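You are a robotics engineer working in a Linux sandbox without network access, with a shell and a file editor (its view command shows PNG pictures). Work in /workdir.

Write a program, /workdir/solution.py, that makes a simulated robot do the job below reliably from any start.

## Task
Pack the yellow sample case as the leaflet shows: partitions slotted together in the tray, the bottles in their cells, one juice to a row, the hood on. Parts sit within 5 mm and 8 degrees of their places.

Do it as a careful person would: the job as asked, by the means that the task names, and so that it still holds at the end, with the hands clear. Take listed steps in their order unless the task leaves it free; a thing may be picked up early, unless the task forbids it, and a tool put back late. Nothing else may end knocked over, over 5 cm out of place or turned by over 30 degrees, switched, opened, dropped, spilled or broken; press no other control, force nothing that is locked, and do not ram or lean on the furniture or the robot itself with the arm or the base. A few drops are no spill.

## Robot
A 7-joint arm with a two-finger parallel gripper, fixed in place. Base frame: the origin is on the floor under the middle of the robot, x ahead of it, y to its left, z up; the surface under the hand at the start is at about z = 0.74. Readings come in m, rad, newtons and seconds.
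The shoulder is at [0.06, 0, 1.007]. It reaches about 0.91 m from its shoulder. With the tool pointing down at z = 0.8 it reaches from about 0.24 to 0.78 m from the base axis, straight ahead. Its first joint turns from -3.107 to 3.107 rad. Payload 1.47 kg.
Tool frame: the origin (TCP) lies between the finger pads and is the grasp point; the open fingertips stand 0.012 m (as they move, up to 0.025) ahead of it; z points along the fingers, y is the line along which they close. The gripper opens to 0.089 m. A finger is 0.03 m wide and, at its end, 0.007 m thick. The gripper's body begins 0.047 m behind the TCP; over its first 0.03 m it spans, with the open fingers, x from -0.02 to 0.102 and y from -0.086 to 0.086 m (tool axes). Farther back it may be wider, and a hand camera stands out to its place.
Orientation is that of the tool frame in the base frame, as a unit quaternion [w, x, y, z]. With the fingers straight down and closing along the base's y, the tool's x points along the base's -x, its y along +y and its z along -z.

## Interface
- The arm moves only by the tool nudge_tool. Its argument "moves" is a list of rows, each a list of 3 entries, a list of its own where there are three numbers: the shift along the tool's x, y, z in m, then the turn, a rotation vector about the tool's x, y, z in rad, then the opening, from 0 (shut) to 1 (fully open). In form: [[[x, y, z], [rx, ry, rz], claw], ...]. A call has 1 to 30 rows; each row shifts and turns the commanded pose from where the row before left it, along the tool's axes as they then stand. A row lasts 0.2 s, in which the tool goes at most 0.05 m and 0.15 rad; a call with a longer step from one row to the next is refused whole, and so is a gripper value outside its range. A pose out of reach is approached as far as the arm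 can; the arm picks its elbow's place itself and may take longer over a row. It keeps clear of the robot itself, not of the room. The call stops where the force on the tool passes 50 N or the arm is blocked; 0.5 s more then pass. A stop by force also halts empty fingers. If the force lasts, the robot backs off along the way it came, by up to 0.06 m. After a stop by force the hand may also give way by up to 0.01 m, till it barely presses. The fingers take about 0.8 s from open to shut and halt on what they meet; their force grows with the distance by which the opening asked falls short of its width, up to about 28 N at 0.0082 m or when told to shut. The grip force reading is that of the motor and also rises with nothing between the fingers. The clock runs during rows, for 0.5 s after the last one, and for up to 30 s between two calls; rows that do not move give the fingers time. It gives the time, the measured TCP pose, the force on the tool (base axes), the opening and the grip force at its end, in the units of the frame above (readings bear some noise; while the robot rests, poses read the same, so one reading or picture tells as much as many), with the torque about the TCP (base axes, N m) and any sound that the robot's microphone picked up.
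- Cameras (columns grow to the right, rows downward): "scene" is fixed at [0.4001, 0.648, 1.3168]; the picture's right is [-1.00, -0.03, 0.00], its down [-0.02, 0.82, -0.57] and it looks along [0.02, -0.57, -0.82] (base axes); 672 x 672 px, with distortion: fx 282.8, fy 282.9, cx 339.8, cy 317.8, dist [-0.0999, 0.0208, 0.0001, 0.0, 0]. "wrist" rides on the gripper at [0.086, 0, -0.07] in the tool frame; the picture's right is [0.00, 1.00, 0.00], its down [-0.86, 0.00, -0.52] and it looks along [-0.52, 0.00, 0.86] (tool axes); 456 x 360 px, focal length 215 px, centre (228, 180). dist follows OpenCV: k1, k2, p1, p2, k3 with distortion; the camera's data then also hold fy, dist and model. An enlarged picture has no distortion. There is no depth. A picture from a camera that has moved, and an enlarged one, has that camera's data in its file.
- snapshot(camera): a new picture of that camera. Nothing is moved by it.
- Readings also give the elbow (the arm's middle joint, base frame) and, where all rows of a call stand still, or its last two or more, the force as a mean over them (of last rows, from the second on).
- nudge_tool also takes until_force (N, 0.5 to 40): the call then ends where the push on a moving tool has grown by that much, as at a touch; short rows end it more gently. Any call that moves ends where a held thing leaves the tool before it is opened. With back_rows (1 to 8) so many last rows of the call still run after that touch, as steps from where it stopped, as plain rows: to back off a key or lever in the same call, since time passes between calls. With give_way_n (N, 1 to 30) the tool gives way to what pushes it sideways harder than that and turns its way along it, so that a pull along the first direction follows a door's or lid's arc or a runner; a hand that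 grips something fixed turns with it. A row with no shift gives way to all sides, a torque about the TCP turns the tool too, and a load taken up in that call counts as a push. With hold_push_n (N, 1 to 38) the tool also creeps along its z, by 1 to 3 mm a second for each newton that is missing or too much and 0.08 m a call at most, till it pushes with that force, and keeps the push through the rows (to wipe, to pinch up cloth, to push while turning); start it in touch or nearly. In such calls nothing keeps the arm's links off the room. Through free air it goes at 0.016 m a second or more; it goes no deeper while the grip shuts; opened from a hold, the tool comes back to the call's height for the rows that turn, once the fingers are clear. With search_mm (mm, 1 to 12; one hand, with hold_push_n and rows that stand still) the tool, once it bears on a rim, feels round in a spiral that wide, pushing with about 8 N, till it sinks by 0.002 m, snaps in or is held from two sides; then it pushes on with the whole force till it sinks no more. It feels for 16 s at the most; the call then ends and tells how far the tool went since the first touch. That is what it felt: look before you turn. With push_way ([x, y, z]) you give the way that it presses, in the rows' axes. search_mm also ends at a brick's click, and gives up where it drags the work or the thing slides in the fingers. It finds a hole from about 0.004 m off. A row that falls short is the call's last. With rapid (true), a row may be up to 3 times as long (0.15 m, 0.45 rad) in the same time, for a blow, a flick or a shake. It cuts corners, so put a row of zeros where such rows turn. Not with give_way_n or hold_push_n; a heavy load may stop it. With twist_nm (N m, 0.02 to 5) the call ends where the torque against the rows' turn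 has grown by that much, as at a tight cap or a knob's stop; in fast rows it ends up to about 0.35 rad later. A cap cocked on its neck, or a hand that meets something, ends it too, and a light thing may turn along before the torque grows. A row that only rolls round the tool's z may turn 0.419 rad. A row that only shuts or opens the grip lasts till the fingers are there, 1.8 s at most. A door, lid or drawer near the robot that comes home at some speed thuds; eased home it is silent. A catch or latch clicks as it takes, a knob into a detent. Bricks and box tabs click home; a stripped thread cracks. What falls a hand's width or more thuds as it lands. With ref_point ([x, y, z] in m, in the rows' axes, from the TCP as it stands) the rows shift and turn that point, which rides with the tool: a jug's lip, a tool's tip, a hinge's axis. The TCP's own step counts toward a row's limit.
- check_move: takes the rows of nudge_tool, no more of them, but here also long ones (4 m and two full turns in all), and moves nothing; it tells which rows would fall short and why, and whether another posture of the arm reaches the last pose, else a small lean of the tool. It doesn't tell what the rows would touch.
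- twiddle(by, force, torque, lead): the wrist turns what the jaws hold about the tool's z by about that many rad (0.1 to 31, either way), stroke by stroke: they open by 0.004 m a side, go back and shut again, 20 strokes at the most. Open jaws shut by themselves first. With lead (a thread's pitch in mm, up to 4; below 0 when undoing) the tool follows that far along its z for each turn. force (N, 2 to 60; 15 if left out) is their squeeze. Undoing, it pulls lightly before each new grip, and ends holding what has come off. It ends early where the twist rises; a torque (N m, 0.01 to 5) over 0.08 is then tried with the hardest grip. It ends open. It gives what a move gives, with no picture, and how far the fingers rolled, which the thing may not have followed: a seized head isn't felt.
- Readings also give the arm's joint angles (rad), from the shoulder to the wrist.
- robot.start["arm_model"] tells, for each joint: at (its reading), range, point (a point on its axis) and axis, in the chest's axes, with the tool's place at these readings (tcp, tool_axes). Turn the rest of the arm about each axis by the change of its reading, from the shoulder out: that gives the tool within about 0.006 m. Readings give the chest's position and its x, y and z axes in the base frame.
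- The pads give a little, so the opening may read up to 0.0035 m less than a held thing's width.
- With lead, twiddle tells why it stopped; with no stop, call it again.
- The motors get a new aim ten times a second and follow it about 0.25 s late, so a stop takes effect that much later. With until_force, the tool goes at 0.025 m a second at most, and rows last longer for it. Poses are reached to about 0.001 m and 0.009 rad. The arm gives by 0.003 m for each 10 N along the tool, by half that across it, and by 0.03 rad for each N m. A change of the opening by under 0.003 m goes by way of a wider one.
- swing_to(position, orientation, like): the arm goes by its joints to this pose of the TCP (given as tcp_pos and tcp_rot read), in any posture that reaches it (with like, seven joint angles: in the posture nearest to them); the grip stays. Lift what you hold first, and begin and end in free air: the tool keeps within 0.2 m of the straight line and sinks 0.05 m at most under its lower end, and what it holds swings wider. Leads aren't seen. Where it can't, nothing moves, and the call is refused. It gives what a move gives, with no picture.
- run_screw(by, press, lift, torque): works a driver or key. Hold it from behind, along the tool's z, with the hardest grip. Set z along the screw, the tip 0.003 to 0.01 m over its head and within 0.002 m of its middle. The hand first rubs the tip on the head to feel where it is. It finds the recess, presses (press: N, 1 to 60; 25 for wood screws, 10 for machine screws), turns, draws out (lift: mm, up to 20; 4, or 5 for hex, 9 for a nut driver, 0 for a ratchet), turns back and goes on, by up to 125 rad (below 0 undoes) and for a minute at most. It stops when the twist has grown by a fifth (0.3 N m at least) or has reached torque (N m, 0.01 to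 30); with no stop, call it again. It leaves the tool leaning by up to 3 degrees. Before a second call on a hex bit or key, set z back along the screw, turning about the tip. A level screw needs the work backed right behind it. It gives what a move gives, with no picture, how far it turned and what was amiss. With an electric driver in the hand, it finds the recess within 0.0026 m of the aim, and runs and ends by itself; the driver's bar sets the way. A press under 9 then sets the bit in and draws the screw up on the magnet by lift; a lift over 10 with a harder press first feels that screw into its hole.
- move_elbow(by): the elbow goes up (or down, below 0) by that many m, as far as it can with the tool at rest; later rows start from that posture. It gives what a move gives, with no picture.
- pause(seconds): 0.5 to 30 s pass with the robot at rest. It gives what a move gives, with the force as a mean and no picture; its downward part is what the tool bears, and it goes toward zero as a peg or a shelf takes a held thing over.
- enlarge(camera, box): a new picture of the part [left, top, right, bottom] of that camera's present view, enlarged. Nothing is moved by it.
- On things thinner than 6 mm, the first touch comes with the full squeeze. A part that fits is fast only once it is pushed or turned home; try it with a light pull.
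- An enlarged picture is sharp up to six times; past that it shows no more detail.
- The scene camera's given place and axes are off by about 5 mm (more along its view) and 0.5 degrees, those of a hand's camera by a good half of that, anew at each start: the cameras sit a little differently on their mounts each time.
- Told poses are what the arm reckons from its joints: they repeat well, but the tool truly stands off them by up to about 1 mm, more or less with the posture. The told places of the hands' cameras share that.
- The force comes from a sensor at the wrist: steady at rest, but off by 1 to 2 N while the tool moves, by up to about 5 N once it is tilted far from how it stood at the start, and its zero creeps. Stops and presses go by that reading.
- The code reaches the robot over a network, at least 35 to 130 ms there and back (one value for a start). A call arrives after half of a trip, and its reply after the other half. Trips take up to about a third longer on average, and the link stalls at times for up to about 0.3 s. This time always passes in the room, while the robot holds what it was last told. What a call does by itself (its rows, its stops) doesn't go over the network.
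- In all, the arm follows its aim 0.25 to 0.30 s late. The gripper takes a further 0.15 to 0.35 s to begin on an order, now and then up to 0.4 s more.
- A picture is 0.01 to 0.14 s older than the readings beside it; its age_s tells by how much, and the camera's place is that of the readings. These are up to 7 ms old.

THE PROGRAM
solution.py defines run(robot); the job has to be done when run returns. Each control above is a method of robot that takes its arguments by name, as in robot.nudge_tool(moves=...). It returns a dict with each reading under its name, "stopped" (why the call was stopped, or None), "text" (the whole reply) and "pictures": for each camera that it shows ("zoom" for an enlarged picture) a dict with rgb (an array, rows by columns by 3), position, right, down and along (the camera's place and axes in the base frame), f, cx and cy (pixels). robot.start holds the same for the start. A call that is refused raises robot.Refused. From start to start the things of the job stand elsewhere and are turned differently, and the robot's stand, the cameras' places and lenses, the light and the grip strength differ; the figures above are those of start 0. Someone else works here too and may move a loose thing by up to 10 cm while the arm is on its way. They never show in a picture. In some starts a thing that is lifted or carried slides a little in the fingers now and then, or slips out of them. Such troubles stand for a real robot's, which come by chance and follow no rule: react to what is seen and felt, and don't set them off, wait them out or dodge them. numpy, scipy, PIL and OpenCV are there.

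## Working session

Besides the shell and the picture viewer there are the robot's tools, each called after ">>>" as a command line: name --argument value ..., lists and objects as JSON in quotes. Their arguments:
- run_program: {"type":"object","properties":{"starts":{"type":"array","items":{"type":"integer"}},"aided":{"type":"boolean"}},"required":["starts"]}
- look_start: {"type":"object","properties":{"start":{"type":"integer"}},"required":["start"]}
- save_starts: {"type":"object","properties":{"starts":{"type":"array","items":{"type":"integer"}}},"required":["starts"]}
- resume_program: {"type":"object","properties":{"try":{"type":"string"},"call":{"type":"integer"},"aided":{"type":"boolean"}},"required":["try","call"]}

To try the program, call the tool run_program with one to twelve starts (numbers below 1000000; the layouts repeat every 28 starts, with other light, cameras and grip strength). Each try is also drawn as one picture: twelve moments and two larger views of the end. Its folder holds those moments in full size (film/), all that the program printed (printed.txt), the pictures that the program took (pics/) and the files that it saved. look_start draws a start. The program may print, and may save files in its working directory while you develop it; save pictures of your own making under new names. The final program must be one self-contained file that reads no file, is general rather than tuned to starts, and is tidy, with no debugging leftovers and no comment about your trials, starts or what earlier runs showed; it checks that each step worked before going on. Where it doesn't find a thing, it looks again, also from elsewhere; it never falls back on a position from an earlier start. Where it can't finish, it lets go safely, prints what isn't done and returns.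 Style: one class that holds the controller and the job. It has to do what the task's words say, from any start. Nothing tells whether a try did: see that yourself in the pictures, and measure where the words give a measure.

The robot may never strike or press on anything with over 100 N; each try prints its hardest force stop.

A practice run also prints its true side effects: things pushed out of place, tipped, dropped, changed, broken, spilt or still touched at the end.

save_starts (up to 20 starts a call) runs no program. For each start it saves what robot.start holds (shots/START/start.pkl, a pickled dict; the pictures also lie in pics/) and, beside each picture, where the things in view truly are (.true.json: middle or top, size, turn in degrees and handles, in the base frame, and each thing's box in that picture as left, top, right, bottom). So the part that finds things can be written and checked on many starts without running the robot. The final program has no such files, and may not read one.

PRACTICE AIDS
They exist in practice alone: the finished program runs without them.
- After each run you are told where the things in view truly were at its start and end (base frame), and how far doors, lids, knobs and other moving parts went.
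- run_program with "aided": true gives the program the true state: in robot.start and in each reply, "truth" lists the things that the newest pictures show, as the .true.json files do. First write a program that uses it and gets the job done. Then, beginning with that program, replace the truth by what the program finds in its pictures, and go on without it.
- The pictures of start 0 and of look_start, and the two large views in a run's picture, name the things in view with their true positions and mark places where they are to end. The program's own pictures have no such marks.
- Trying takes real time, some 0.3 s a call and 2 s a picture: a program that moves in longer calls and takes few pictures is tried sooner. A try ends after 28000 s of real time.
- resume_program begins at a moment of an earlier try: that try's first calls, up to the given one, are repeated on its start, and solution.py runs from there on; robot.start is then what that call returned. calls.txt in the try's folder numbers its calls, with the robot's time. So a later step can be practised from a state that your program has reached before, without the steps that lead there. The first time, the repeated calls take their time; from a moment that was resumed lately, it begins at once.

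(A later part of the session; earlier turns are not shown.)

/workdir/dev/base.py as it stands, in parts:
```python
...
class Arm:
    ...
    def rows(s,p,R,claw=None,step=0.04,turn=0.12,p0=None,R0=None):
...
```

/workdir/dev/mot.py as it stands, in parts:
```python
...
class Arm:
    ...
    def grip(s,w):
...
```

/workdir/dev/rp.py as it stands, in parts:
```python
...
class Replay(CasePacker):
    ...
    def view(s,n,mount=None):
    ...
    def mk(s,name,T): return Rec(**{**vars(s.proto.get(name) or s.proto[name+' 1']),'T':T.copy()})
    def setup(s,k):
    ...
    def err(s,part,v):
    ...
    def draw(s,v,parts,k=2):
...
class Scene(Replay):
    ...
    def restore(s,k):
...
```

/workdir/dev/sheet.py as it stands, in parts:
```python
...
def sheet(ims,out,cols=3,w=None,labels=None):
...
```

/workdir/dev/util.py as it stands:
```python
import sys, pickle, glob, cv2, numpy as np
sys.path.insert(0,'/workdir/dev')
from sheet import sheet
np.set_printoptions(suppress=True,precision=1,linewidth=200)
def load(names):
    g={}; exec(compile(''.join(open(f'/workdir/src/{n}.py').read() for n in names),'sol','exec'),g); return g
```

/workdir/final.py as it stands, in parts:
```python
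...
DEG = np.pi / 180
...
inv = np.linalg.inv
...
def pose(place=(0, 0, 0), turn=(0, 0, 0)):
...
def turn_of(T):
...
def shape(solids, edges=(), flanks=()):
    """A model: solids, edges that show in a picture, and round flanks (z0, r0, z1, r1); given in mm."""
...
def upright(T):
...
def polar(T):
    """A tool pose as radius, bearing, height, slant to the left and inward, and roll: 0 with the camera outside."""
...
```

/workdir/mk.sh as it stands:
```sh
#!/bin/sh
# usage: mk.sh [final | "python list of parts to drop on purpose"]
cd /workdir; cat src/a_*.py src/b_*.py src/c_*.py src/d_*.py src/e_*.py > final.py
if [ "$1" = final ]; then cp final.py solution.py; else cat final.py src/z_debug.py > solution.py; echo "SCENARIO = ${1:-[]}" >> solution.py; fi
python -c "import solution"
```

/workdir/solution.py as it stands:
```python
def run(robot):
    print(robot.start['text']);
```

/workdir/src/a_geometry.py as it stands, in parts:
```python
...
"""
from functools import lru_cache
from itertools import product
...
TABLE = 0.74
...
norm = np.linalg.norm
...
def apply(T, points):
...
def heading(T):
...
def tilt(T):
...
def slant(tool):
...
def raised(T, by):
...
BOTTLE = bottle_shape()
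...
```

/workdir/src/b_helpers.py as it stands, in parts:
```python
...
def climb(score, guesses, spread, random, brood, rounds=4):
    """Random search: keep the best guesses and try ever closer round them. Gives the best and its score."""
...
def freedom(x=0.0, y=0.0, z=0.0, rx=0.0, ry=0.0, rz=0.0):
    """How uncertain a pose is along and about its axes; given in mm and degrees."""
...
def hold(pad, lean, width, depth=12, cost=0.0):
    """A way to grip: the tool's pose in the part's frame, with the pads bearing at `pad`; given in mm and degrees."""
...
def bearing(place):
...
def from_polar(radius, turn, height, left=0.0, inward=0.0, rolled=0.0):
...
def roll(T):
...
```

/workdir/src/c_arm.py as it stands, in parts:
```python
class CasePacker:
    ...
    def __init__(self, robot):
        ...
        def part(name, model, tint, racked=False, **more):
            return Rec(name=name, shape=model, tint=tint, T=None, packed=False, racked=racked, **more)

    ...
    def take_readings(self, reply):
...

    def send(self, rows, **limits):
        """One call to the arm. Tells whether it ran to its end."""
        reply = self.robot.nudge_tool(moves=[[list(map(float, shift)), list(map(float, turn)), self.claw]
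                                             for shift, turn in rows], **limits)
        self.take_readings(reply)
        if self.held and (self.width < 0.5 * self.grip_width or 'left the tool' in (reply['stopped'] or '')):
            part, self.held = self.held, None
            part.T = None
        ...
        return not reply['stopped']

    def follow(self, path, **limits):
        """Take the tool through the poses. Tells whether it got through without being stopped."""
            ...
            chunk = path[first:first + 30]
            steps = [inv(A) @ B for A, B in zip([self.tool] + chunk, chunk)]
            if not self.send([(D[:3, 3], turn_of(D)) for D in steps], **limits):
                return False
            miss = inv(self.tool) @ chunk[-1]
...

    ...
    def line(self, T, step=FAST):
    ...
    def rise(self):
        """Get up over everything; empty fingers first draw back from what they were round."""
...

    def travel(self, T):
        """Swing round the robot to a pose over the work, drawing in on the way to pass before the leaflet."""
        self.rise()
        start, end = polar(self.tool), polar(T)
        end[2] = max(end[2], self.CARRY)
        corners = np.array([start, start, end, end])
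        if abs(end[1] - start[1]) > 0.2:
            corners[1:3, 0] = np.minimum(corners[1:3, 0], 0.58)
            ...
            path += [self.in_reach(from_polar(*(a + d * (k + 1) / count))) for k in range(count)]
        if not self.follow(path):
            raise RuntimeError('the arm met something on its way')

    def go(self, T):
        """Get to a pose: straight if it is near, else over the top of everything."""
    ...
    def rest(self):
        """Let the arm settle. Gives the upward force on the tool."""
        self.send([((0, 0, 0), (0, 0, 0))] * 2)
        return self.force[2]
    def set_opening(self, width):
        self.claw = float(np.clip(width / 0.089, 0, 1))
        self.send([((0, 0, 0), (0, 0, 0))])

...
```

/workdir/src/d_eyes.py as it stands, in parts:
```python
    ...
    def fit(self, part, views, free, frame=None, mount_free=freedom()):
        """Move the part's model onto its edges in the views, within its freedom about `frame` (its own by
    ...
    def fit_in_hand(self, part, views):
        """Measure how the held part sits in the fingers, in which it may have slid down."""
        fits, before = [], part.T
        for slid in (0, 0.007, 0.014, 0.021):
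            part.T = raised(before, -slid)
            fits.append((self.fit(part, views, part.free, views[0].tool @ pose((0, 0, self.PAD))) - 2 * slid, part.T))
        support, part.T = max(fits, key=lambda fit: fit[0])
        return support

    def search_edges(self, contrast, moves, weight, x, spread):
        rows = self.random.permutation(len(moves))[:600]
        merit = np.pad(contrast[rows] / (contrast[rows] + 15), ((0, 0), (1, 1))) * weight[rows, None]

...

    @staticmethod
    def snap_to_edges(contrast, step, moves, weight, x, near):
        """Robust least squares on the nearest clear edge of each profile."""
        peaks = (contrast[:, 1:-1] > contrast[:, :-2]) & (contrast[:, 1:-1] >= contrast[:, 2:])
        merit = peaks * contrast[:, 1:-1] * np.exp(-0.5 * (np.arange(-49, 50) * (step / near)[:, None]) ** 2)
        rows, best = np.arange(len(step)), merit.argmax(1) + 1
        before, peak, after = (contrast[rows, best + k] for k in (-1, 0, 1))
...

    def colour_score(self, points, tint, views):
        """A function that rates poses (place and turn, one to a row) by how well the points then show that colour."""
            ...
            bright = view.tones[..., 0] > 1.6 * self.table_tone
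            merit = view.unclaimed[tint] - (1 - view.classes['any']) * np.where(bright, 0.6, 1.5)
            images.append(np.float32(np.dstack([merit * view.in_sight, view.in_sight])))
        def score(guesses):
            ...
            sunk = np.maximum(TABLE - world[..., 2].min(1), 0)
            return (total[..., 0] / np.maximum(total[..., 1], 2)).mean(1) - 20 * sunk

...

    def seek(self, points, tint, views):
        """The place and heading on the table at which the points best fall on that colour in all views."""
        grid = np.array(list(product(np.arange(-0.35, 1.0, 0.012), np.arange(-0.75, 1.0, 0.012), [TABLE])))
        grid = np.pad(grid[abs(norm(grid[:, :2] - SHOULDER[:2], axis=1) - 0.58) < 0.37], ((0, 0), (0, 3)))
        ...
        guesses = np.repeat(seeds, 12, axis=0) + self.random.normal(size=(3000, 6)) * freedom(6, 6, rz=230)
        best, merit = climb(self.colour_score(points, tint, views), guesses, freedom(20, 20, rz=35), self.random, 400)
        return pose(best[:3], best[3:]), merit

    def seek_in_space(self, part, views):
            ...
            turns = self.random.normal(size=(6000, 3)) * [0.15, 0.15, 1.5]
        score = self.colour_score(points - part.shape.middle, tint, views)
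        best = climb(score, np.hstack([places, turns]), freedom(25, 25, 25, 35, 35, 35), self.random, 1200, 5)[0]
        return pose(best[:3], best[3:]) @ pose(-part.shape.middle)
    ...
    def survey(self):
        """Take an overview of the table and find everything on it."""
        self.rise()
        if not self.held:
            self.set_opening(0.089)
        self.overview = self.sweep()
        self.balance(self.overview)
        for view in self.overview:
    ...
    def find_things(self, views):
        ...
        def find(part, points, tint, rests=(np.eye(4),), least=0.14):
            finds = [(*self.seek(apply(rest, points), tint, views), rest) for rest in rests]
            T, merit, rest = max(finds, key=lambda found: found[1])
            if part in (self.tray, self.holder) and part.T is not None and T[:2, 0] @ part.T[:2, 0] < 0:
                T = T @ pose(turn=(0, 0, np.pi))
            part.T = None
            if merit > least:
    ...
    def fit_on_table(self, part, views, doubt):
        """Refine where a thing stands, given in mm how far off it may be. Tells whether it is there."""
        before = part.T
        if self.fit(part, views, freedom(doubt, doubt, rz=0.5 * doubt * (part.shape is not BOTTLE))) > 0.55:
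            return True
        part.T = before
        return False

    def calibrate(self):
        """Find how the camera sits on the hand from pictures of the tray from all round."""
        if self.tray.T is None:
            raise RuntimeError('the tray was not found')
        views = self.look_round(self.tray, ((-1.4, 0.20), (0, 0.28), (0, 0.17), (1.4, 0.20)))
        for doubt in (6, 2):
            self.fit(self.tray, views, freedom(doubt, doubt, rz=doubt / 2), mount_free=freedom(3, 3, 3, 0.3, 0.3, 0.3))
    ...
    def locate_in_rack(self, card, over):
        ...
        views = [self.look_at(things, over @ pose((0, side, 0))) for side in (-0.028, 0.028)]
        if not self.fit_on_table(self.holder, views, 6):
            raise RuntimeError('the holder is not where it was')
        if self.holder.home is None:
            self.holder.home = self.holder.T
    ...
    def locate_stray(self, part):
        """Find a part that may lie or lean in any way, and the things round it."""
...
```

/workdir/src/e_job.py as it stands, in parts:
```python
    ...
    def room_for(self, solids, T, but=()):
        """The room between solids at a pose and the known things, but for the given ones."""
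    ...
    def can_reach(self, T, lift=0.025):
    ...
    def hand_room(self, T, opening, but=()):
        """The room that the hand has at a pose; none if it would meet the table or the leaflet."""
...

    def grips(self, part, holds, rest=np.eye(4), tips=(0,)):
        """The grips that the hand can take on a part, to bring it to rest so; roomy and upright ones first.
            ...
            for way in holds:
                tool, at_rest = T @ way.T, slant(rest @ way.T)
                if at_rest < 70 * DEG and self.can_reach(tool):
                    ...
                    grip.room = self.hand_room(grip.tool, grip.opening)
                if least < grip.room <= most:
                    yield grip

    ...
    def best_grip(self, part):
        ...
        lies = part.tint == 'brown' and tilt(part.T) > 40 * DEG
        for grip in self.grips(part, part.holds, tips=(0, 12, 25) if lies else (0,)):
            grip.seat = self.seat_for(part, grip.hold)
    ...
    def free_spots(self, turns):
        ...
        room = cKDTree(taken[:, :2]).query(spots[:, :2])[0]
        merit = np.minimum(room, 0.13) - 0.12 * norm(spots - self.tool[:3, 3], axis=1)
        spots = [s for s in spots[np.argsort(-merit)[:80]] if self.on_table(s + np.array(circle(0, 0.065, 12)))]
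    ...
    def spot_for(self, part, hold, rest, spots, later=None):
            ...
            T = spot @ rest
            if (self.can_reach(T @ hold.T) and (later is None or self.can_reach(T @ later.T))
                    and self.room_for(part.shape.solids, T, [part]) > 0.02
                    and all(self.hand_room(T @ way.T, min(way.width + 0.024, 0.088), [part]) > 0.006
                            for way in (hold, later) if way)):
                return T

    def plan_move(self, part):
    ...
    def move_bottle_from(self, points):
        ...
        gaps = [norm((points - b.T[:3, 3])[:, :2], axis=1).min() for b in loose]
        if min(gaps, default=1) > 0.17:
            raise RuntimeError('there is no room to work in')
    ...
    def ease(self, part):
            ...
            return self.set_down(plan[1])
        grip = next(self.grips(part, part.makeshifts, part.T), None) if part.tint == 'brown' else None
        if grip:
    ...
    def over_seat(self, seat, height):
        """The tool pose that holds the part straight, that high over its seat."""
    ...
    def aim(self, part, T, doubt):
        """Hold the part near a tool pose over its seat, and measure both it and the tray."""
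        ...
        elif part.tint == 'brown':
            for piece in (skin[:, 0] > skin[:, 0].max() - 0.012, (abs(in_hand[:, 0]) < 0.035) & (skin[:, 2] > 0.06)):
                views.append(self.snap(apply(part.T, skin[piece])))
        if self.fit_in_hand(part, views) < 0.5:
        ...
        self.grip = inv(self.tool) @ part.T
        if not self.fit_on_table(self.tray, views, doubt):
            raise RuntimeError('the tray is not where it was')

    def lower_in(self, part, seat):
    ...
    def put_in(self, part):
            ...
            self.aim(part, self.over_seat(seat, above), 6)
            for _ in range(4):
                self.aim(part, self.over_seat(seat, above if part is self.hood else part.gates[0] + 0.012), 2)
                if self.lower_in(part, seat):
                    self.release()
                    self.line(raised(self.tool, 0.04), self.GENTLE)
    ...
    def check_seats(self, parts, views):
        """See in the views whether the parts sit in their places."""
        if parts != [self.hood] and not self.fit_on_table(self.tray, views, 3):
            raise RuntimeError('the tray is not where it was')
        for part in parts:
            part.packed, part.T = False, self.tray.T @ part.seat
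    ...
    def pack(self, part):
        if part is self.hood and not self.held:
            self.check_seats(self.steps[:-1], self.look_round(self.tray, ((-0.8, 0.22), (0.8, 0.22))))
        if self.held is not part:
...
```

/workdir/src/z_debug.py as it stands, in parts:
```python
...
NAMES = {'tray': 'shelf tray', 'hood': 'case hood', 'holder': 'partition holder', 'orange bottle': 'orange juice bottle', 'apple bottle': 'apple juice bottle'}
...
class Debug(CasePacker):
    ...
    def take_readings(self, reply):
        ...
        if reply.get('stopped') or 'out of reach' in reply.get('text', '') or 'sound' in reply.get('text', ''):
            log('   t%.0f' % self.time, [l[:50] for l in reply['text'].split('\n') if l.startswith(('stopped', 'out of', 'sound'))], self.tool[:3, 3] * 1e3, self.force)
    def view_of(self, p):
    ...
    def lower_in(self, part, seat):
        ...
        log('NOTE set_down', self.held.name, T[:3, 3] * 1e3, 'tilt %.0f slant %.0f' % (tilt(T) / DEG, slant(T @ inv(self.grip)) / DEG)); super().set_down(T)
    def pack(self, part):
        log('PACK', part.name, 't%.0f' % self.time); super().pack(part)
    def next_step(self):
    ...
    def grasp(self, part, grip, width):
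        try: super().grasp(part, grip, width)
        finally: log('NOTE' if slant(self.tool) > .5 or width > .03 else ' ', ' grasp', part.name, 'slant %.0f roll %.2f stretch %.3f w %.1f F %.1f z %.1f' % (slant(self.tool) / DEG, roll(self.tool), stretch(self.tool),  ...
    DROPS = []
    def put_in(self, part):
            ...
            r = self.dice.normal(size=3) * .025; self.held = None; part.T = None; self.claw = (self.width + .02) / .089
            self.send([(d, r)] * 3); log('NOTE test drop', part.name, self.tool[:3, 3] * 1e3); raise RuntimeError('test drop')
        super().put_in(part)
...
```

View /tmp/s.png

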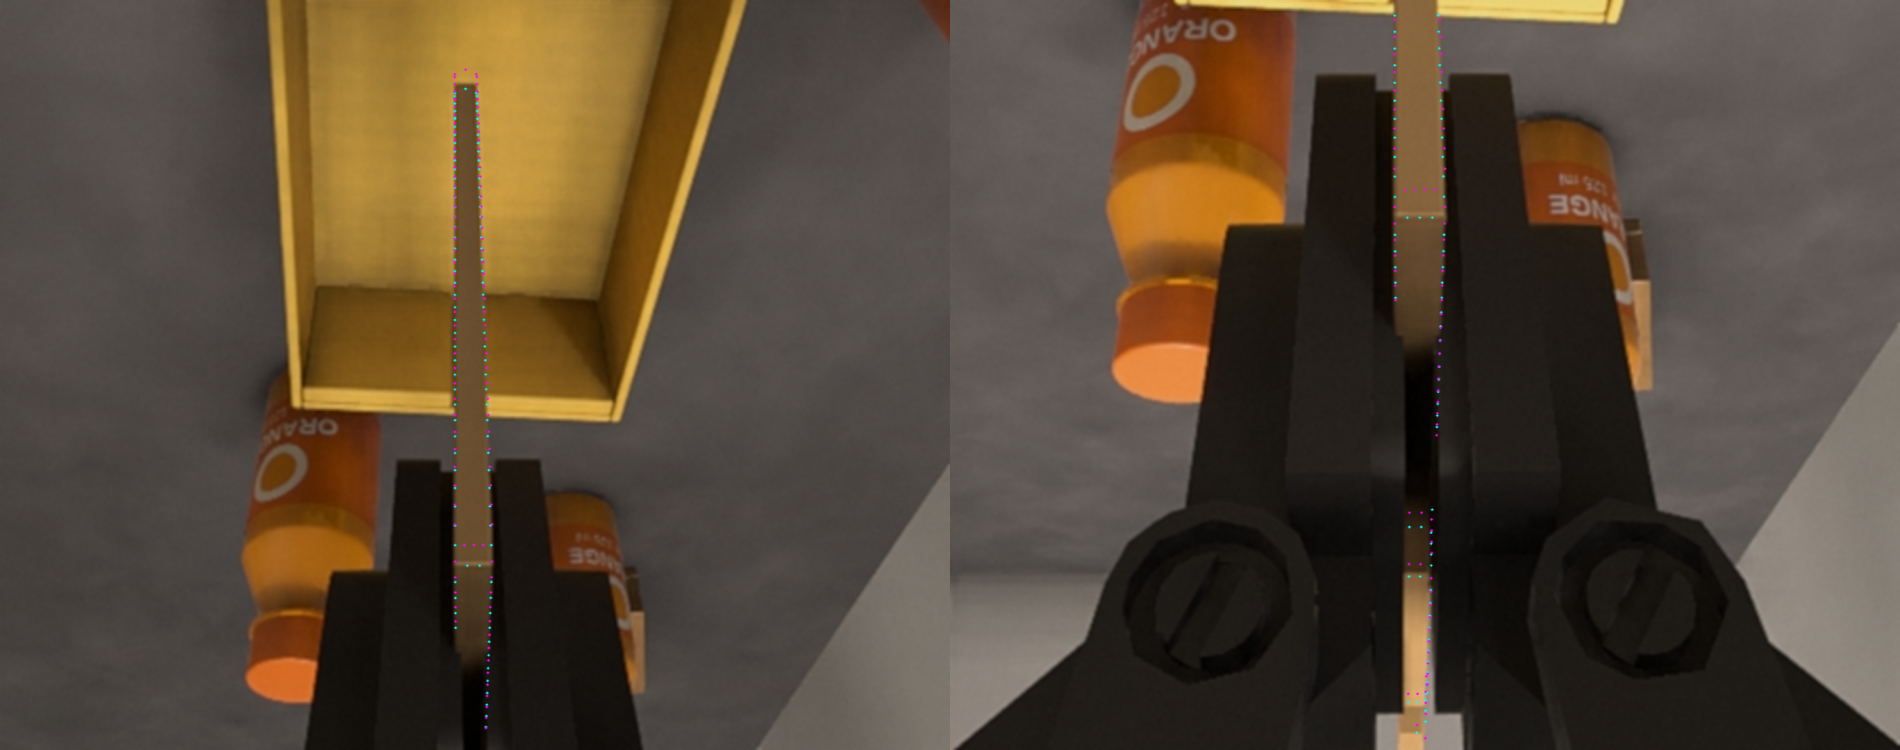

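```bash
cd /workdir/dev; export OMP_NUM_THREADS=1; grep -h "MOUNT" ../runs/0{16,17,19,20}*/log.txt | tr '\n' ' '; head -8 ../runs/020_start114/log.txt | cut -c1-200; cat > t2.py <<'E'
from rp import *
np.set_printoptions(precision=1,suppress=True,linewidth=200)
r=Replay('020_start114'); f,p,V=r.setup(1); p.T=f['T']
print([ (k,x['name'],x['views'],round(x['support'],2)) for k,x in enumerate(r.d['fits'][:7])])
ims=[r.draw(v,[p],2) for v in V]
sheet(ims,'/tmp/s.png',2,w=912)
print(r.d['pics'][0]['f'], r.d['pics'][0]['cx'], r.d['pics'][0]['cy'], r.d['pics'][0]['T'].shape, r.view(0).rgb.shape)
E
python t2.py
```

```text
MOUNT [-2.8 -1.   5.3] [ 9.6  0.3 -0.4] MOUNT [ 0.6  0.7 -2.8] [0.1 4.3 3.4] MOUNT [-0.2 -0.2  1.9] [1.9 1.9 3.5] MOUNT [-0.1  2.1 -1.1] [ 7.4 -2.2 -1.6] MOUNT [0.6 0.1 3.2] [1.8 3.5 4.1] MOUNT [-1.8  1.7 -2.8] [-1.4  6.8  5.8] MOUNT [-2.3 -1.4  0.4] [ 5.  -0.   0.1] MOUNT [-1.6 -0.5  2.2] [-1.5  5.9  5.2] MOUNT [-0.3  2.4  1.5] [ 3.5 -1.   0.3] MOUNT [ 0.4  1.8 -2.5] [0.5 4.4 3.3] MOUNT [-0.3  0.3  3.5] [-4.6 -3.4  0. ] MOUNT [-0.8  1.4 -1.4] [1.5 5.5 3.4] MOUNT [ 0.2  1.5 -1.7] [-2.9  5.1 -1. ] MOUNT [-0.8  0.4  2.1] [4.2 4.9 2.7] MOUNT [ 1.9 -0.4  3.1] [-0.5 -0.6 -3.5] MOUNT [ 1.7  1.3 -2.7] [-1.9  0.1  0.3] MOUNT [-0.6  1.1  3.5] [-2.1 -1.8  0.1] MOUNT [ 1.   0.6 -1.8] [-6.3  0.7 -0.6] MOUNT [-2.2 -1.   6.6] [2.  4.2 2.3] MOUNT [ 1.  -0.8  0.5] [ 1.9 -3.3 -1.7] MOUNT [2.3 1.6 3.2] [-0.2 -2.8 -2.5]    t2 ['out of reach, approached as far as the arm can: ro'] [ 156.6  412.  1092.7] [ 0.  -0.1  0.3]
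SURVEY e0 [0, 1, 2, 3, 4] y95 y85 b92 g61 g0 g50 g0 g45 g0 o92 o34 o89 o34 o83 o34 table 346 45.0
   tray [293, 499, 765] t0 h139; holde [102, 748, 752] t0 h-38; orang [228, 620, 796] t0 h-154; orang [247, 370, 796] t0 h172; orang [105, 603, 796] t0 h-85; apple [371, 283, 796] t0 h-27; apple [374,
  f0 t47 tray  [5, 6, 7, 8] 0.96 d [1.3 0.7 0. ] [ 0.   0.  -0.2] ERR [-0.2 -0.4  0. ] yaw 0.5 tilt 0.0/0
  f1 t47 tray  [5, 6, 7, 8] 0.96 d [-0.  0.  0.] [0. 0. 0.] ERR [-0.2 -0.4  0. ] yaw 0.5 tilt 0.0/0
  f2 t47 tray  [5] 1.00 d [ 0.1 -0.1  0. ] [ 0.  0. -0.] ERR [-0.1 -0.5  0. ] yaw 0.5 tilt 0.0/0
  f3 t47 tray  [6] 0.91 d [-0.1  0.   0. ] [ 0.  0. -0.] ERR [-0.2 -0.5  0. ] yaw 0.5 tilt 0.0/0
  f4 t47 tray  [7] 0.95 d [-0.1  0.2  0. ] [ 0.  0. -0.] ERR [-0.3 -0.3  0. ] yaw 0.5 tilt 0.0/0
[(0, 'tray', [5, 6, 7, 8], np.float64(0.96)), (1, 'tray', [5, 6, 7, 8], np.float64(0.96)), (2, 'tray', [5], np.float64(1.0)), (3, 'tray', [6], np.float64(0.91)), (4, 'tray', [7], np.float64(0.95)), (5, 'tray', [8], np.float64(1.0)), (6, 'holder', [9, 10], np.float64(0.71))]
215.4 228.0 180.0 (4, 4) (360, 456, 3)
```

View /tmp/s.png

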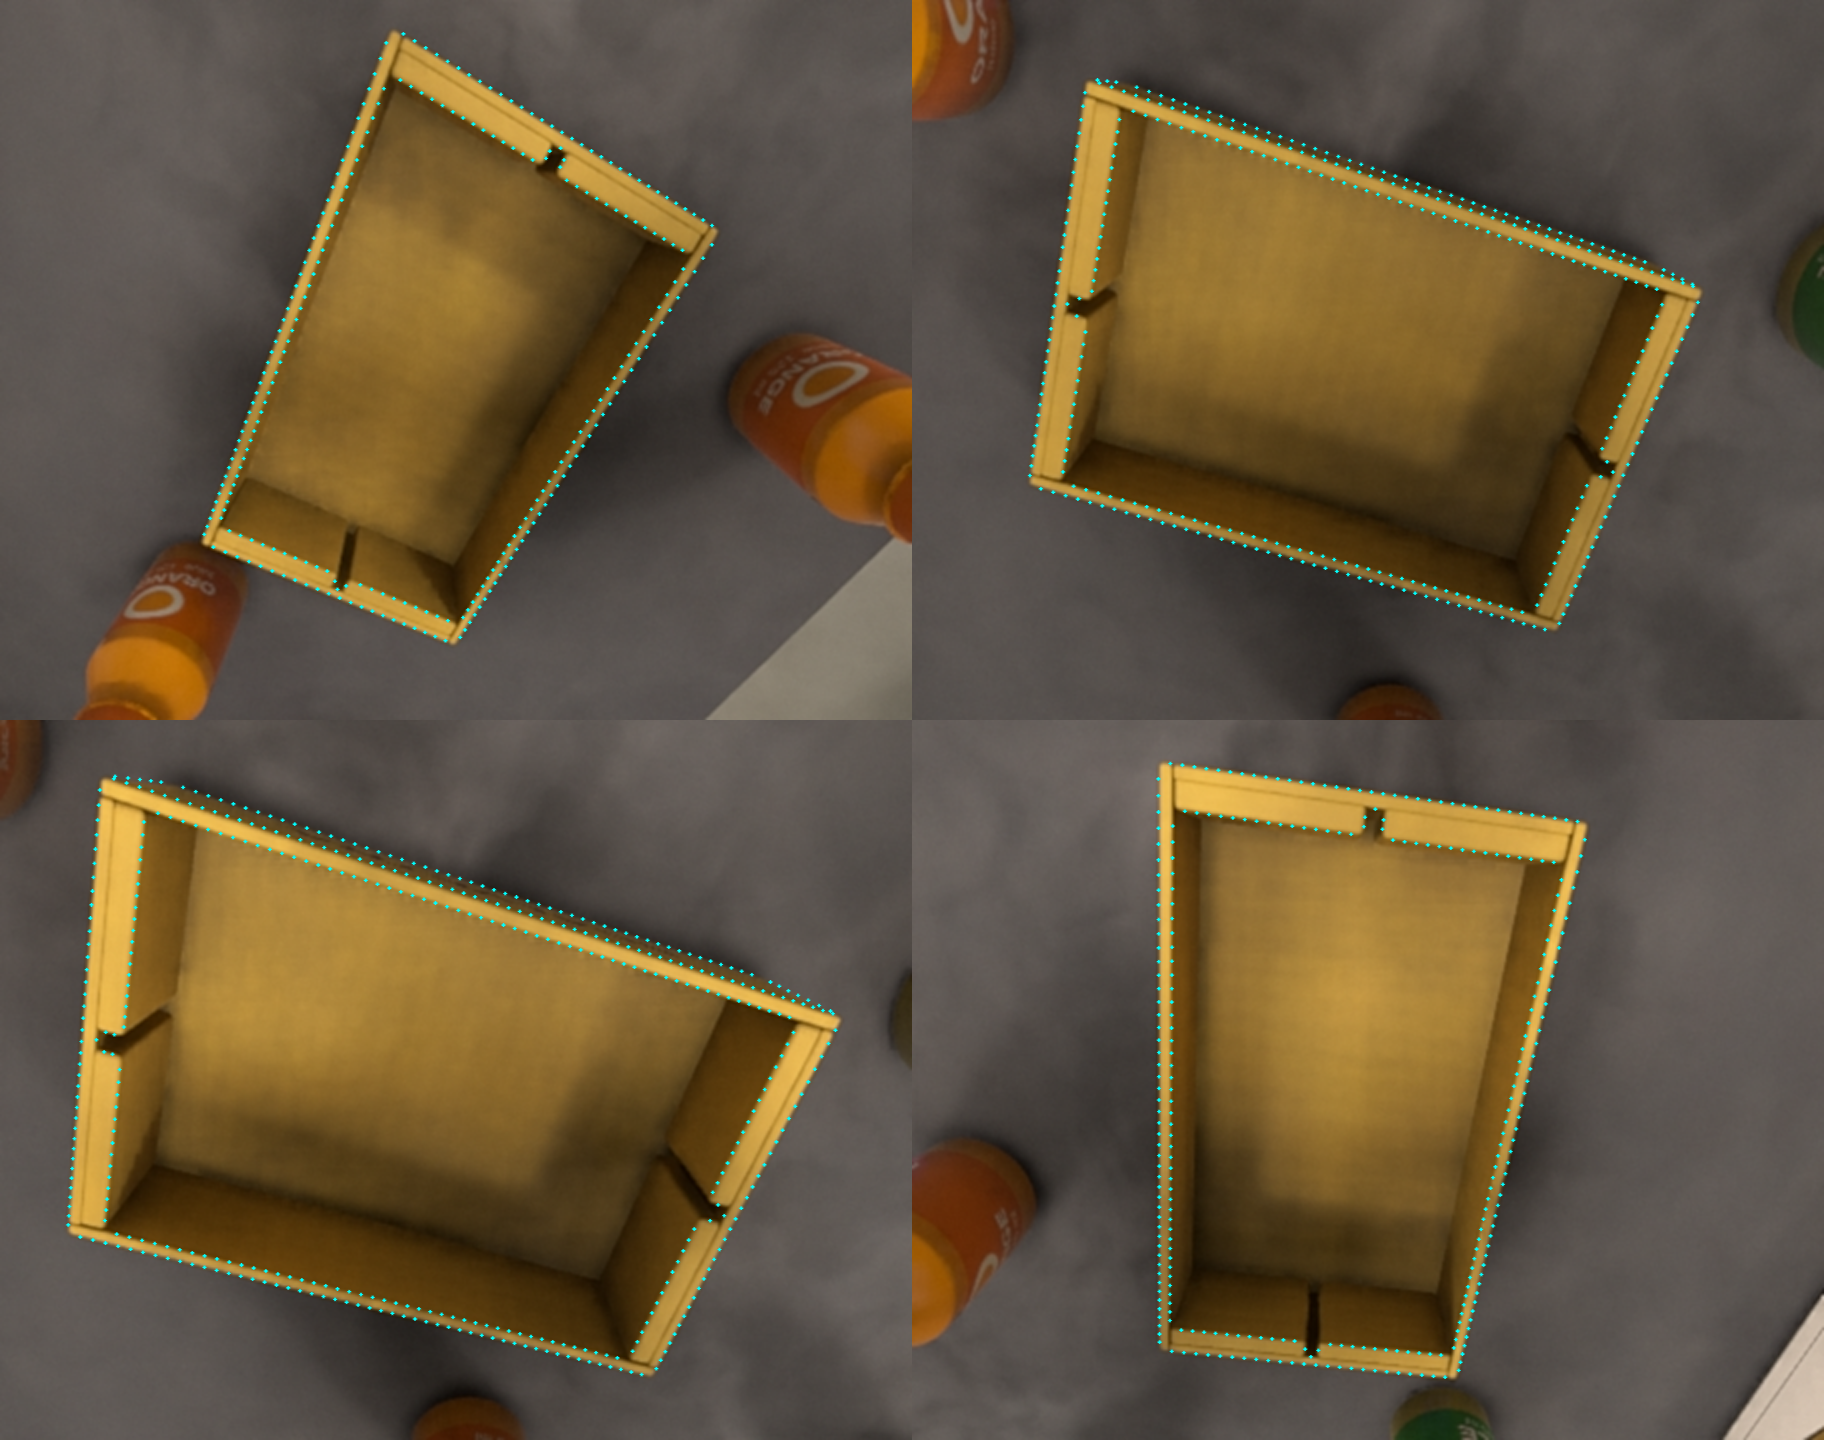

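```bash
cd /workdir/dev; export OMP_NUM_THREADS=1; cat > t2.py <<'E'
from rp import *
np.set_printoptions(precision=1,suppress=True,linewidth=200)
r=Replay('020_start114'); ims=[]
for k in (21,25,33):
    f,p,V=r.setup(k); p.T=f['T']; e=r.err(p,V[0]); t=[t for t in V[0].truth if 'long' in t['name']][0]; print(k,e,t)
    q=r.mk(f['name'],upright(f['T'])); q.T[:3,3]=np.array(t['centre'])-[0,0,.04]
    G=inv(V[0].tool)@p.T; print(G[:3,3]*1e3, turn_of(G@pose(turn=(np.pi,0,0)))/DEG, polar(V[0].tool)*[1e3,1/DEG,1e3,1/DEG,1/DEG,1/DEG], V[0].tool[:3,3]*1e3)
    for v in V[1:]:
        im=r.draw(v,[p,q],3); w=im.shape[1]; ims.append(im[:,w//2-150:w//2+150])
cv2.imwrite('/tmp/s.png',np.hstack(ims)[...,::-1])
E
python t2.py
```

```text
21 [-3.2 -0.1 -1.4  0.2  0.4] {'name': 'long partition', 'centre': [0.286, 0.495, 0.843], 'size': [0.15, 0.003, 0.08], 'yaw': 134.0, 'tilt': 0, 'foot_top_z': [0.803, 0.883]}
[-30.5   0.7  89.7] [-0.4 12.4 -0.4] [ 529.    60.8  882.4   12.1   -4.  -107. ] [317.9 461.9 882.4]
25 [-3.7  0.  -0.9  0.4  0.3] {'name': 'long partition', 'centre': [0.289, 0.493, 0.843], 'size': [0.15, 0.003, 0.08], 'yaw': 134.0, 'tilt': 0, 'foot_top_z': [0.803, 0.883]}
[-30.6   0.7  89.9] [-0.4 12.4 -0.4] [ 529.1   60.4  883.1   12.1   -3.7 -106.5] [321.  460.3 883.1]
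33 [-1.  -0.3 -0.1  0.7  0.2] {'name': 'long partition', 'centre': [0.288, 0.494, 0.842], 'size': [0.15, 0.003, 0.08], 'yaw': -47.0, 'tilt': 0, 'foot_top_z': [0.802, 0.882]}
[-0.1  0.1 89.6] [-0.1  3.5 -0.3] [546.1  65.7 891.3  -3.3   1.4  67.7] [285.  497.6 891.3]
```

View /tmp/s.png

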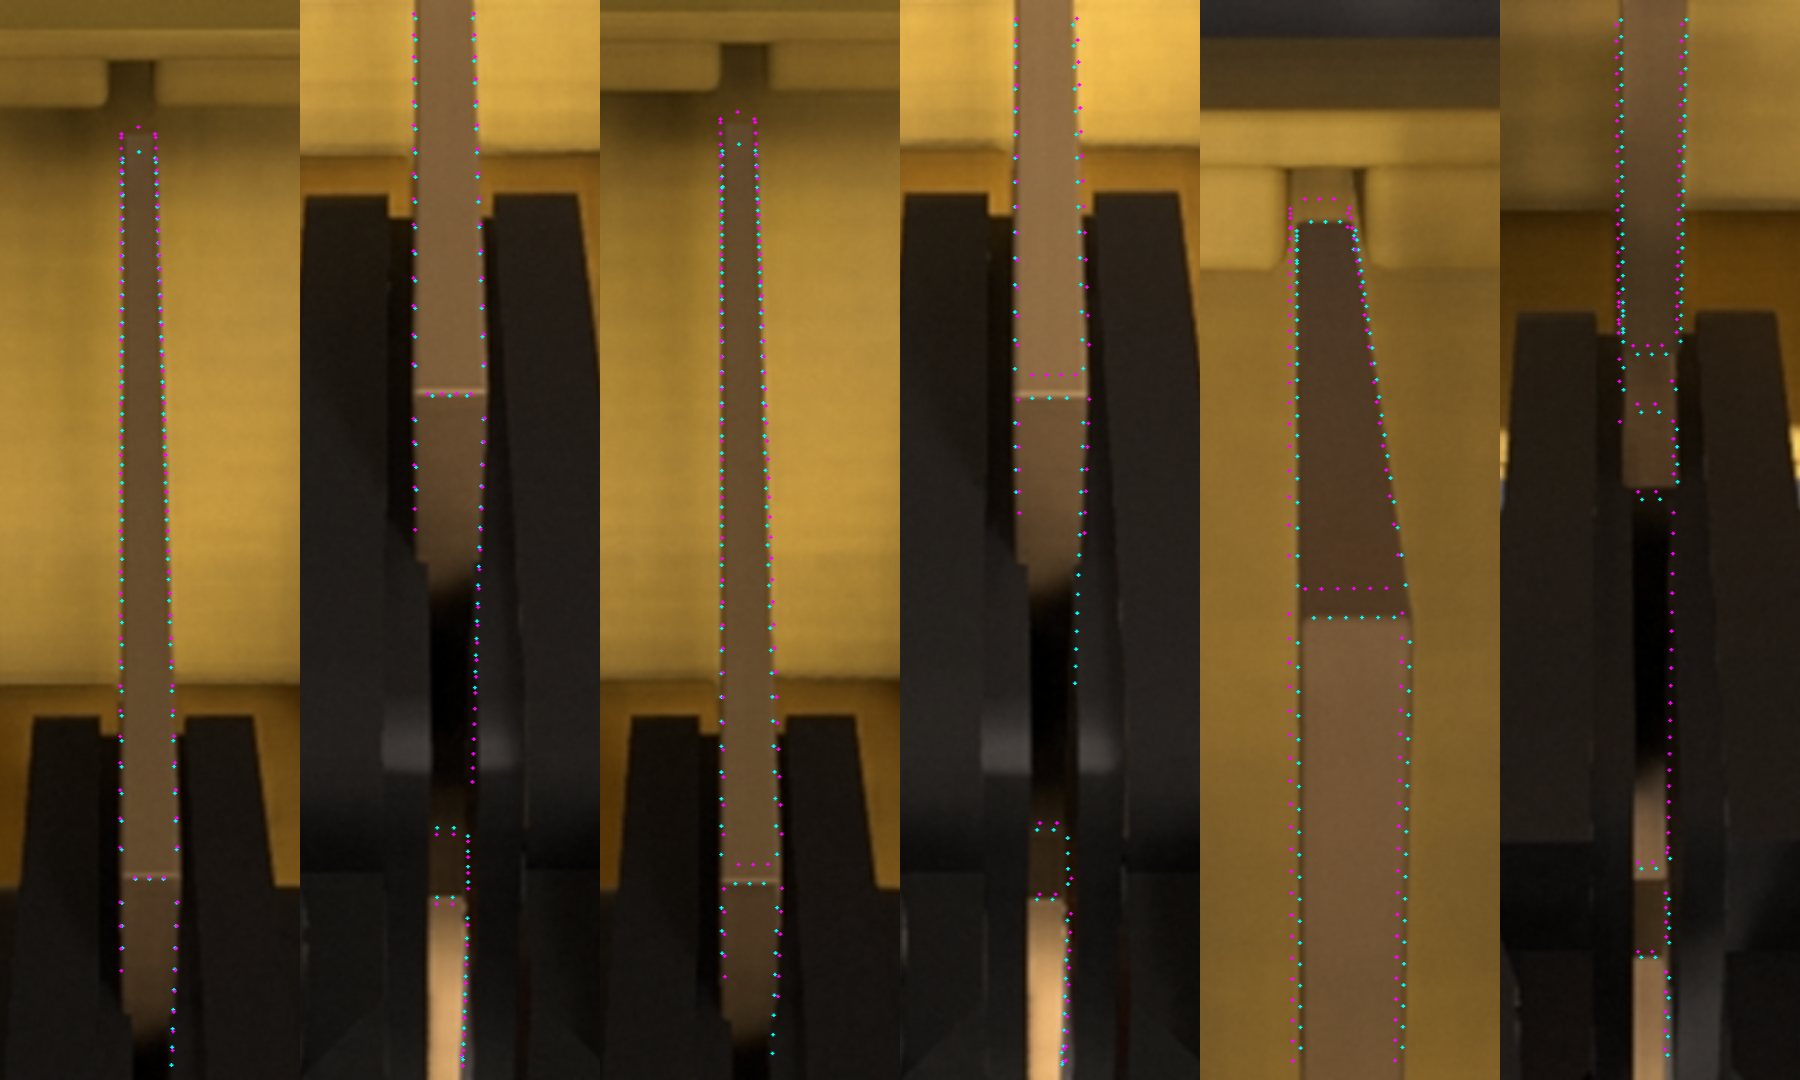

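```bash
cd /workdir; export OMP_NUM_THREADS=1; python - <<'E'
import re
def sub(fn,a,b,n=1):
    s=open(fn).read(); assert s.count(a)>=1,(fn,a); assert n!=1 or s.count(a)==1,(fn,a,s.count(a)); open(fn,'w').write(s.replace(a,b))
A,B,C,D,E_,Z=['src/'+x for x in ('a_geometry.py','b_helpers.py','c_arm.py','d_eyes.py','e_job.py','z_debug.py')]

# ---- arm: route / check_move / posture
sub(C,'''    def send(self, rows, **limits):
        """One call to the arm. Tells whether it ran to its end."""
        reply = self.robot.nudge_tool(moves=[[list(map(float, shift)), list(map(float, turn)), self.claw]
                                             for shift, turn in rows], **limits)
''','''    def rows(self, path):
        steps = [inv(A) @ B for A, B in zip([self.tool] + path, path)]
        return [[D[:3, 3].tolist(), turn_of(D).tolist(), self.claw] for D in steps]

    def send(self, path, **limits):
        """One call to the arm. Tells whether it ran to its end."""
        reply = self.robot.nudge_tool(moves=self.rows(path), **limits)
''')
sub(C,'''            steps = [inv(A) @ B for A, B in zip([self.tool] + chunk, chunk)]
            if not self.send([(D[:3, 3], turn_of(D)) for D in steps], **limits):
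''','''            if not self.send(chunk, **limits):
''')
sub(C,"self.send([((0, 0, 0), (0, 0, 0))] * 2)","self.send([self.tool] * 2)")
sub(C,"self.send([((0, 0, 0), (0, 0, 0))])","self.send([self.tool])")
sub(C,'''        return [[D[:3, 3].tolist(), turn_of(D).tolist(), self.claw] for D in steps]''','''        return [[D[:3, 3].round(6).tolist(), turn_of(D).round(6).tolist(), self.claw] for D in steps]''')
sub(C,'''    def travel(self, T):
        """Swing round the robot to a pose over the work, drawing in on the way to pass before the leaflet."""
        self.rise()
        start, end = polar(self.tool), polar(T)
        end[2] = max(end[2], self.CARRY)
        corners = np.array([start, start, end, end])
''','''    def route(self, T):
        """The way round the robot to over a pose; it draws in to pass before the leaflet."""
        start, end = polar(self.tool), polar(T)
        corners = np.array([start, start, end, end])
        corners[1:, 2] = np.maximum(corners[1:, 2], self.CARRY)
''')
sub(C,'''        if not self.follow(path):
            raise RuntimeError('the arm met something on its way')

    def go(self, T):''','''        return path

    def travel(self, T):
        self.rise()
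        if not self.follow(self.route(T)):
            raise RuntimeError('the arm met something on its way')

    def joints_allow(self, T):
        """Whether the joints and the robot's own body let the tool get to a pose; in doubt only if it is slanted."""
        if slant(T) < 25 * DEG:
            return True
        path = self.route(T)
        return 'every row is in reach' in self.robot.check_move(moves=self.rows(path[::-5][::-1] + [T]))

    def straighten_arm(self):
        """Bring the arm into its plain posture, high up and with the elbow on top."""
        self.rise()
        radius, turn, _, *angles = polar(self.tool)
        with suppress(RuntimeError):
            self.line(from_polar(min(radius, 0.45), turn, 1.12, *angles))
        T = from_polar(0.42, turn, 1.13)
        self.take_readings(self.robot.swing_to(position=T[:3, 3].tolist(), like=[turn, -0.2, 0, 1.8, 0, 1.55, 0],
                                               orientation=np.roll(Rotation.from_matrix(T[:3, :3]).as_quat(), 1).tolist()))

    def go(self, T):''')
sub(A,"from functools import","from contextlib import suppress\nfrom functools import")
sub(E_,'''            self.rise()
            start = polar(self.tool)
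            self.travel(from_polar(*start[:5], np.clip(start[5], -1.5, 1.5)))
            self.take_readings(self.robot.move_elbow(by=0.1))
''','')
sub(D,'''        self.rise()
        if not self.held:
            self.set_opening(0.089)
''','''        self.straighten_arm()
        if not self.held:
            self.set_opening(0.089)
''')
sub(Z,"self.send([(d, r)] * 3)","self.send([self.tool @ pose(d * k, r * k) for k in (1, 2, 3)])")

# ---- planner
sub(E_,'''                if least < grip.room <= most:
''','''                if least < grip.room <= most and self.joints_allow(grip.tool):
''')
sub(E_,"tool, at_rest = T @ way.T, slant(rest @ way.T)","tool, at_rest = T @ way.T, 0 if rest is None else slant(rest @ way.T)")
sub(E_,"def grips(self, part, holds, rest=np.eye(4), tips=(0,)):","def grips(self, part, holds, rest=None, tips=(0,)):")
sub(E_,"self.grips(part, part.holds, tips=(0, 12, 25) if lies else (0,))","self.grips(part, part.holds, np.eye(4), (0, 12, 25) if lies else (0,))")
sub(E_,"self.grips(part, part.makeshifts, part.T)","self.grips(part, part.makeshifts)")
sub(E_,'''            if (self.can_reach(T @ hold.T) and (later is None or self.can_reach(T @ later.T))
                    and self.room_for(part.shape.solids, T, [part]) > 0.02
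                    and all(self.hand_room(T @ way.T, min(way.width + 0.024, 0.088), [part]) > 0.006
                            for way in (hold, later) if way)):
                return T
''','''            tools = [(T @ way.T, min(way.width + 0.024, 0.088)) for way in (hold, later) if way]
            if (all(self.can_reach(tool) for tool, _ in tools)
                    and self.room_for(part.shape.solids, T, [part]) > 0.02
                    and all(self.hand_room(tool, opening, [part]) > 0.006 for tool, opening in tools)
                    and all(self.joints_allow(tool) for tool, _ in tools)):
                return T
''')
sub(E_,"if min(gaps, default=1) > 0.17:","if min(gaps, default=1) > 0.13:")
sub(E_,"np.minimum(room, 0.13)","np.minimum(room, 0.14)")
sub(E_,'''            for piece in (skin[:, 0] > skin[:, 0].max() - 0.012, (abs(in_hand[:, 0]) < 0.035) & (skin[:, 2] > 0.06)):
''','''            end, top = skin[:, 0] > skin[:, 0].max() - 0.005, skin[:, 2] > 0.07
            for piece in (end & (skin[:, 2] < 0.01), end & top, top & (abs(in_hand[:, 0]) < 0.035)):
''')
sub(E_,'''            for _ in range(4):
                self.aim(part, self.over_seat(seat, above if part is self.hood else part.gates[0] + 0.012), 2)
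                if self.lower_in(part, seat):
''','''            for aside in (0, 0, 0.0025, -0.0025):  # the camera tells least about the way along the pads
                self.aim(part, self.over_seat(seat, above if part is self.hood else part.gates[0] + 0.012), 2)
                if self.lower_in(part, seat @ pose((aside, 0, 0))):
''')
sub(E_,"        if part is self.hood and not self.held:\n","        if part is self.hood and not self.held and self.apart(self.hood, self.tray):\n")
sub(E_,'''    def pack(self, part):
''','''    @staticmethod
    def apart(one, other):
        return one.T is not None and other.T is not None and norm(one.T[:3, 3] - other.T[:3, 3]) > 0.12

    def pack(self, part):
''')

# ---- eyes
sub(D,'''        fits, before = [], part.T
        for slid in (0, 0.007, 0.014, 0.021):
            part.T = raised(before, -slid)
            fits.append((self.fit(part, views, part.free, views[0].tool @ pose((0, 0, self.PAD))) - 2 * slid, part.T))
        support, part.T = max(fits, key=lambda fit: fit[0])
        return support
''','''        fits, before = [], part.T
        for free in (part.free, freedom(3, 1.5, 3, 5, 6, 1)):
            for slid in (0, 0.007, 0.014, 0.021):
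                part.T = raised(before, -slid)
                fits.append((self.fit(part, views, free, self.tool @ pose((0, 0, self.PAD))) - 2 * slid, part.T))
            support, part.T = max(fits, key=lambda fit: fit[0])
            if support > 0.6:
                break
        return support
''')
sub(D,'''    def seek(self, points, tint, views):
        """The place and heading on the table at which the points best fall on that colour in all views."""
''','''    def seek(self, points, tint, views, last=None):
        """The place and heading on the table at which the points best fall on that colour in all views.
        In doubt, a thing is taken to be where it was last measured."""
''')
sub(D,'''        best, merit = climb(self.colour_score(points, tint, views), guesses, freedom(20, 20, rz=35), self.random, 400)
        return pose(best[:3], best[3:]), merit
''','''        score = self.colour_score(points, tint, views)
        best, merit = climb(score, guesses, freedom(20, 20, rz=35), self.random, 400)
        if last is not None:
            guesses = np.r_[last[:2, 3], TABLE, 0, 0, heading(last)][None]
            near, near_merit = climb(score, guesses, freedom(6, 6, rz=6), self.random, 100)
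            if near_merit > merit - 0.15:
                return last if score(guesses) > near_merit - 0.05 else pose(near[:3], near[3:]), max(merit, 0.15)
        return pose(best[:3], best[3:]), merit
''')
sub(D,'''            finds = [(*self.seek(apply(rest, points), tint, views), rest) for rest in rests]
            T, merit, rest = max(finds, key=lambda found: found[1])
            if part in (self.tray, self.holder) and part.T is not None and T[:2, 0] @ part.T[:2, 0] < 0:
                T = T @ pose(turn=(0, 0, np.pi))
''','''            placed = part in (self.tray, self.holder) and part.T is not None
            last = part.T if placed and part.measured else None
            finds = [(*self.seek(apply(rest, points), tint, views, last), rest) for rest in rests]
            T, merit, rest = max(finds, key=lambda found: found[1])
            if placed and T[:2, 0] @ part.T[:2, 0] < 0:
                T = T @ pose(turn=(0, 0, np.pi))
''')
sub(D,'''        if self.fit(part, views, freedom(doubt, doubt, rz=0.5 * doubt * (part.shape is not BOTTLE))) > 0.55:
            return True
        part.T = before
        return False
''','''        if self.fit(part, views, freedom(doubt, doubt, rz=0.5 * doubt * (part.shape is not BOTTLE))) > 0.55:
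            part.measured = True
            return True
        part.T = before
        return False

    def confirm(self, part, views, doubt):
        if not self.fit_on_table(part, views, doubt):
            part.measured = False
            raise RuntimeError(f'the {part.name} is not where it was')
''')
sub(D,'''        if not self.fit_on_table(self.holder, views, 6):
            raise RuntimeError('the holder is not where it was')
''','''        self.confirm(self.holder, views, 6)
''')
sub(E_,'''        if not self.fit_on_table(self.tray, views, doubt):
            raise RuntimeError('the tray is not where it was')
''','''        self.confirm(self.tray, views, doubt)
''')
sub(E_,'''        if parts != [self.hood] and not self.fit_on_table(self.tray, views, 3):
            raise RuntimeError('the tray is not where it was')
''','''        if parts != [self.hood]:
            self.confirm(self.tray, views, 3)
''')
sub(C,"T=None, packed=False, racked=racked","T=None, measured=False, packed=False, racked=racked")
sub(D,'''        score = self.colour_score(points - part.shape.middle, tint, views)
        best = climb(''','''        inside = self.colour_score(points - part.shape.middle, tint, views)
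        size = part.shape.skin.max(0) - part.shape.middle + [0.008, 0, 0.008]
        rim = np.array([(x, 0, z) for x, z in product(np.linspace(-1, 1, 13), repeat=2) if 1 in (abs(x), abs(z))])
        outside = self.colour_score(rim * size, tint, views, strict=False)

        def score(guesses):
            return inside(guesses) - (outside(guesses) if part.tint == 'brown' else 0)

        best = climb(''')
sub(D,'''    def colour_score(self, points, tint, views):''','''    def colour_score(self, points, tint, views, strict=True):''')
sub(D,'''(1 - view.classes['any']) * np.where(bright, 0.6, 1.5)''','''strict * (1 - view.classes['any']) * np.where(bright, 0.6, 1.5)''')
sub(D,'''.mean(1) - 20 * sunk''','''.mean(1) - strict * 20 * sunk''')
sub(Z,'''    def seek(self, points, tint, views):
        T, m = super().seek(points, tint, views);''','''    def seek(self, points, tint, views, last=None):
        T, m = super().seek(points, tint, views, last);''')
sub(Z,"self.last['grip_force'], self.tool[2, 3] * 1e3), self.force)","self.last['grip_force'], self.tool[2, 3] * 1e3), self.force, 'q', np.array(self.last['joint angles']) - [bearing(self.tool[:3, 3]), 0, 0, 0, 0, 0, 0])")
sub(Z,"[l[:50] for l in","[l[:50] if l[0] == 's' else l[43:170] for l in")
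E
./mk.sh; cd dev; cat > t3.py <<'E'
# replay locate_stray offline: python t3.py RUN e2 e4 ...
from rp import *
np.set_printoptions(precision=1,suppress=True,linewidth=200)
class S(Scene):
    def look_round(s,part,stations,margin=0): return s.V
ims=[];L=[]
for run in sys.argv[1].split(','):
  for d in sorted(glob.glob(f'/workdir/runs/{run}*')):
    r=S(d.split('/')[-1])
    ks=[int(a) for a in sys.argv[2:]] or [k for k,e in enumerate(r.d['events']) if e['kind']=='stray'][:5]
    for k in ks:
        p=r.restore(k); e=r.e
        try: r.V=[r.view(e['pic']+i) for i in range(3)]
        except IndexError: continue
        t=time.time()
        try: r.locate_stray(p); ok='ok'
        except RuntimeError: ok='FAIL'
        c=[x for x in r.V[-1].truth if x['name']==NAMES.get(p.name.rstrip(' 123'),p.name.rstrip(' 123'))]; mid=apply(p.T,p.shape.middle); x=min(c,key=lambda x:norm(x['centre']-mid)) if c else None
        print(d[-12:],k,p.name,ok,'%.1fs'%(time.time()-t),x and ((mid-x['centre'])*1e3,round(tilt(p.T)/DEG),x['tilt']), '%.2f'%r.fit(p,r.V,freedom(.1,.1,.1)))
        ims.append(r.draw(r.V[1],[p])); L.append(d[-3:]+' e%d'%k)
sheet(ims[:16],'/tmp/s.png',4,w=450,labels=L)
E
python t3.py 020
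```

```text
020_start114 3 long partition ok 6.3s (array([-0.2,  0. ,  0.6]), 78, 78) 0.80
020_start114 5 long partition ok 5.7s (array([0.5, 0.2, 1.6]), 89, 90) 0.93
020_start114 7 long partition ok 5.2s (array([0.3, 0.2, 0.7]), 90, 90) 0.90
020_start114 9 short partition 1 ok 3.4s (array([-0.3, -0.2,  0.6]), 7, 6) 0.74
020_start116 2 long partition ok 6.0s (array([-0.6,  0.3, -0.1]), 72, 72) 0.91
020_start116 4 long partition ok 6.0s (array([-0.3,  0.4,  0.3]), 72, 72) 0.91
020_start116 6 long partition ok 5.8s (array([-0.5,  0.4,  0.3]), 72, 72) 0.89
020_start116 8 long partition ok 5.9s (array([-0.7,  0.3,  0.3]), 72, 72) 0.88
020_start116 10 long partition ok 5.7s (array([-0.4,  0.3, -0.3]), 72, 72) 0.90
020_start117 2 long partition ok 4.2s (array([ 1.1,  0.5, -0.6]), 16, 16) 0.89
020_start117 4 short partition 1 ok 3.7s (array([0.8, 0.7, 0.1]), 90, 90) 0.85
020_start117 6 short partition 1 ok 3.5s (array([0.6, 0.6, 0.4]), 90, 90) 0.83
020_start117 8 short partition 1 ok 3.3s (array([1.1, 0.2, 0.5]), 90, 90) 0.84
020_start117 10 short partition 1 ok 3.4s (array([0.9, 0.5, 0.4]), 90, 90) 0.81
```

```bash
cd /workdir; ./mk.sh "['orange bottle 1','orange bottle 2','orange bottle 3','apple bottle 1','apple bottle 3','hood']"
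```

```text
(no output)
```

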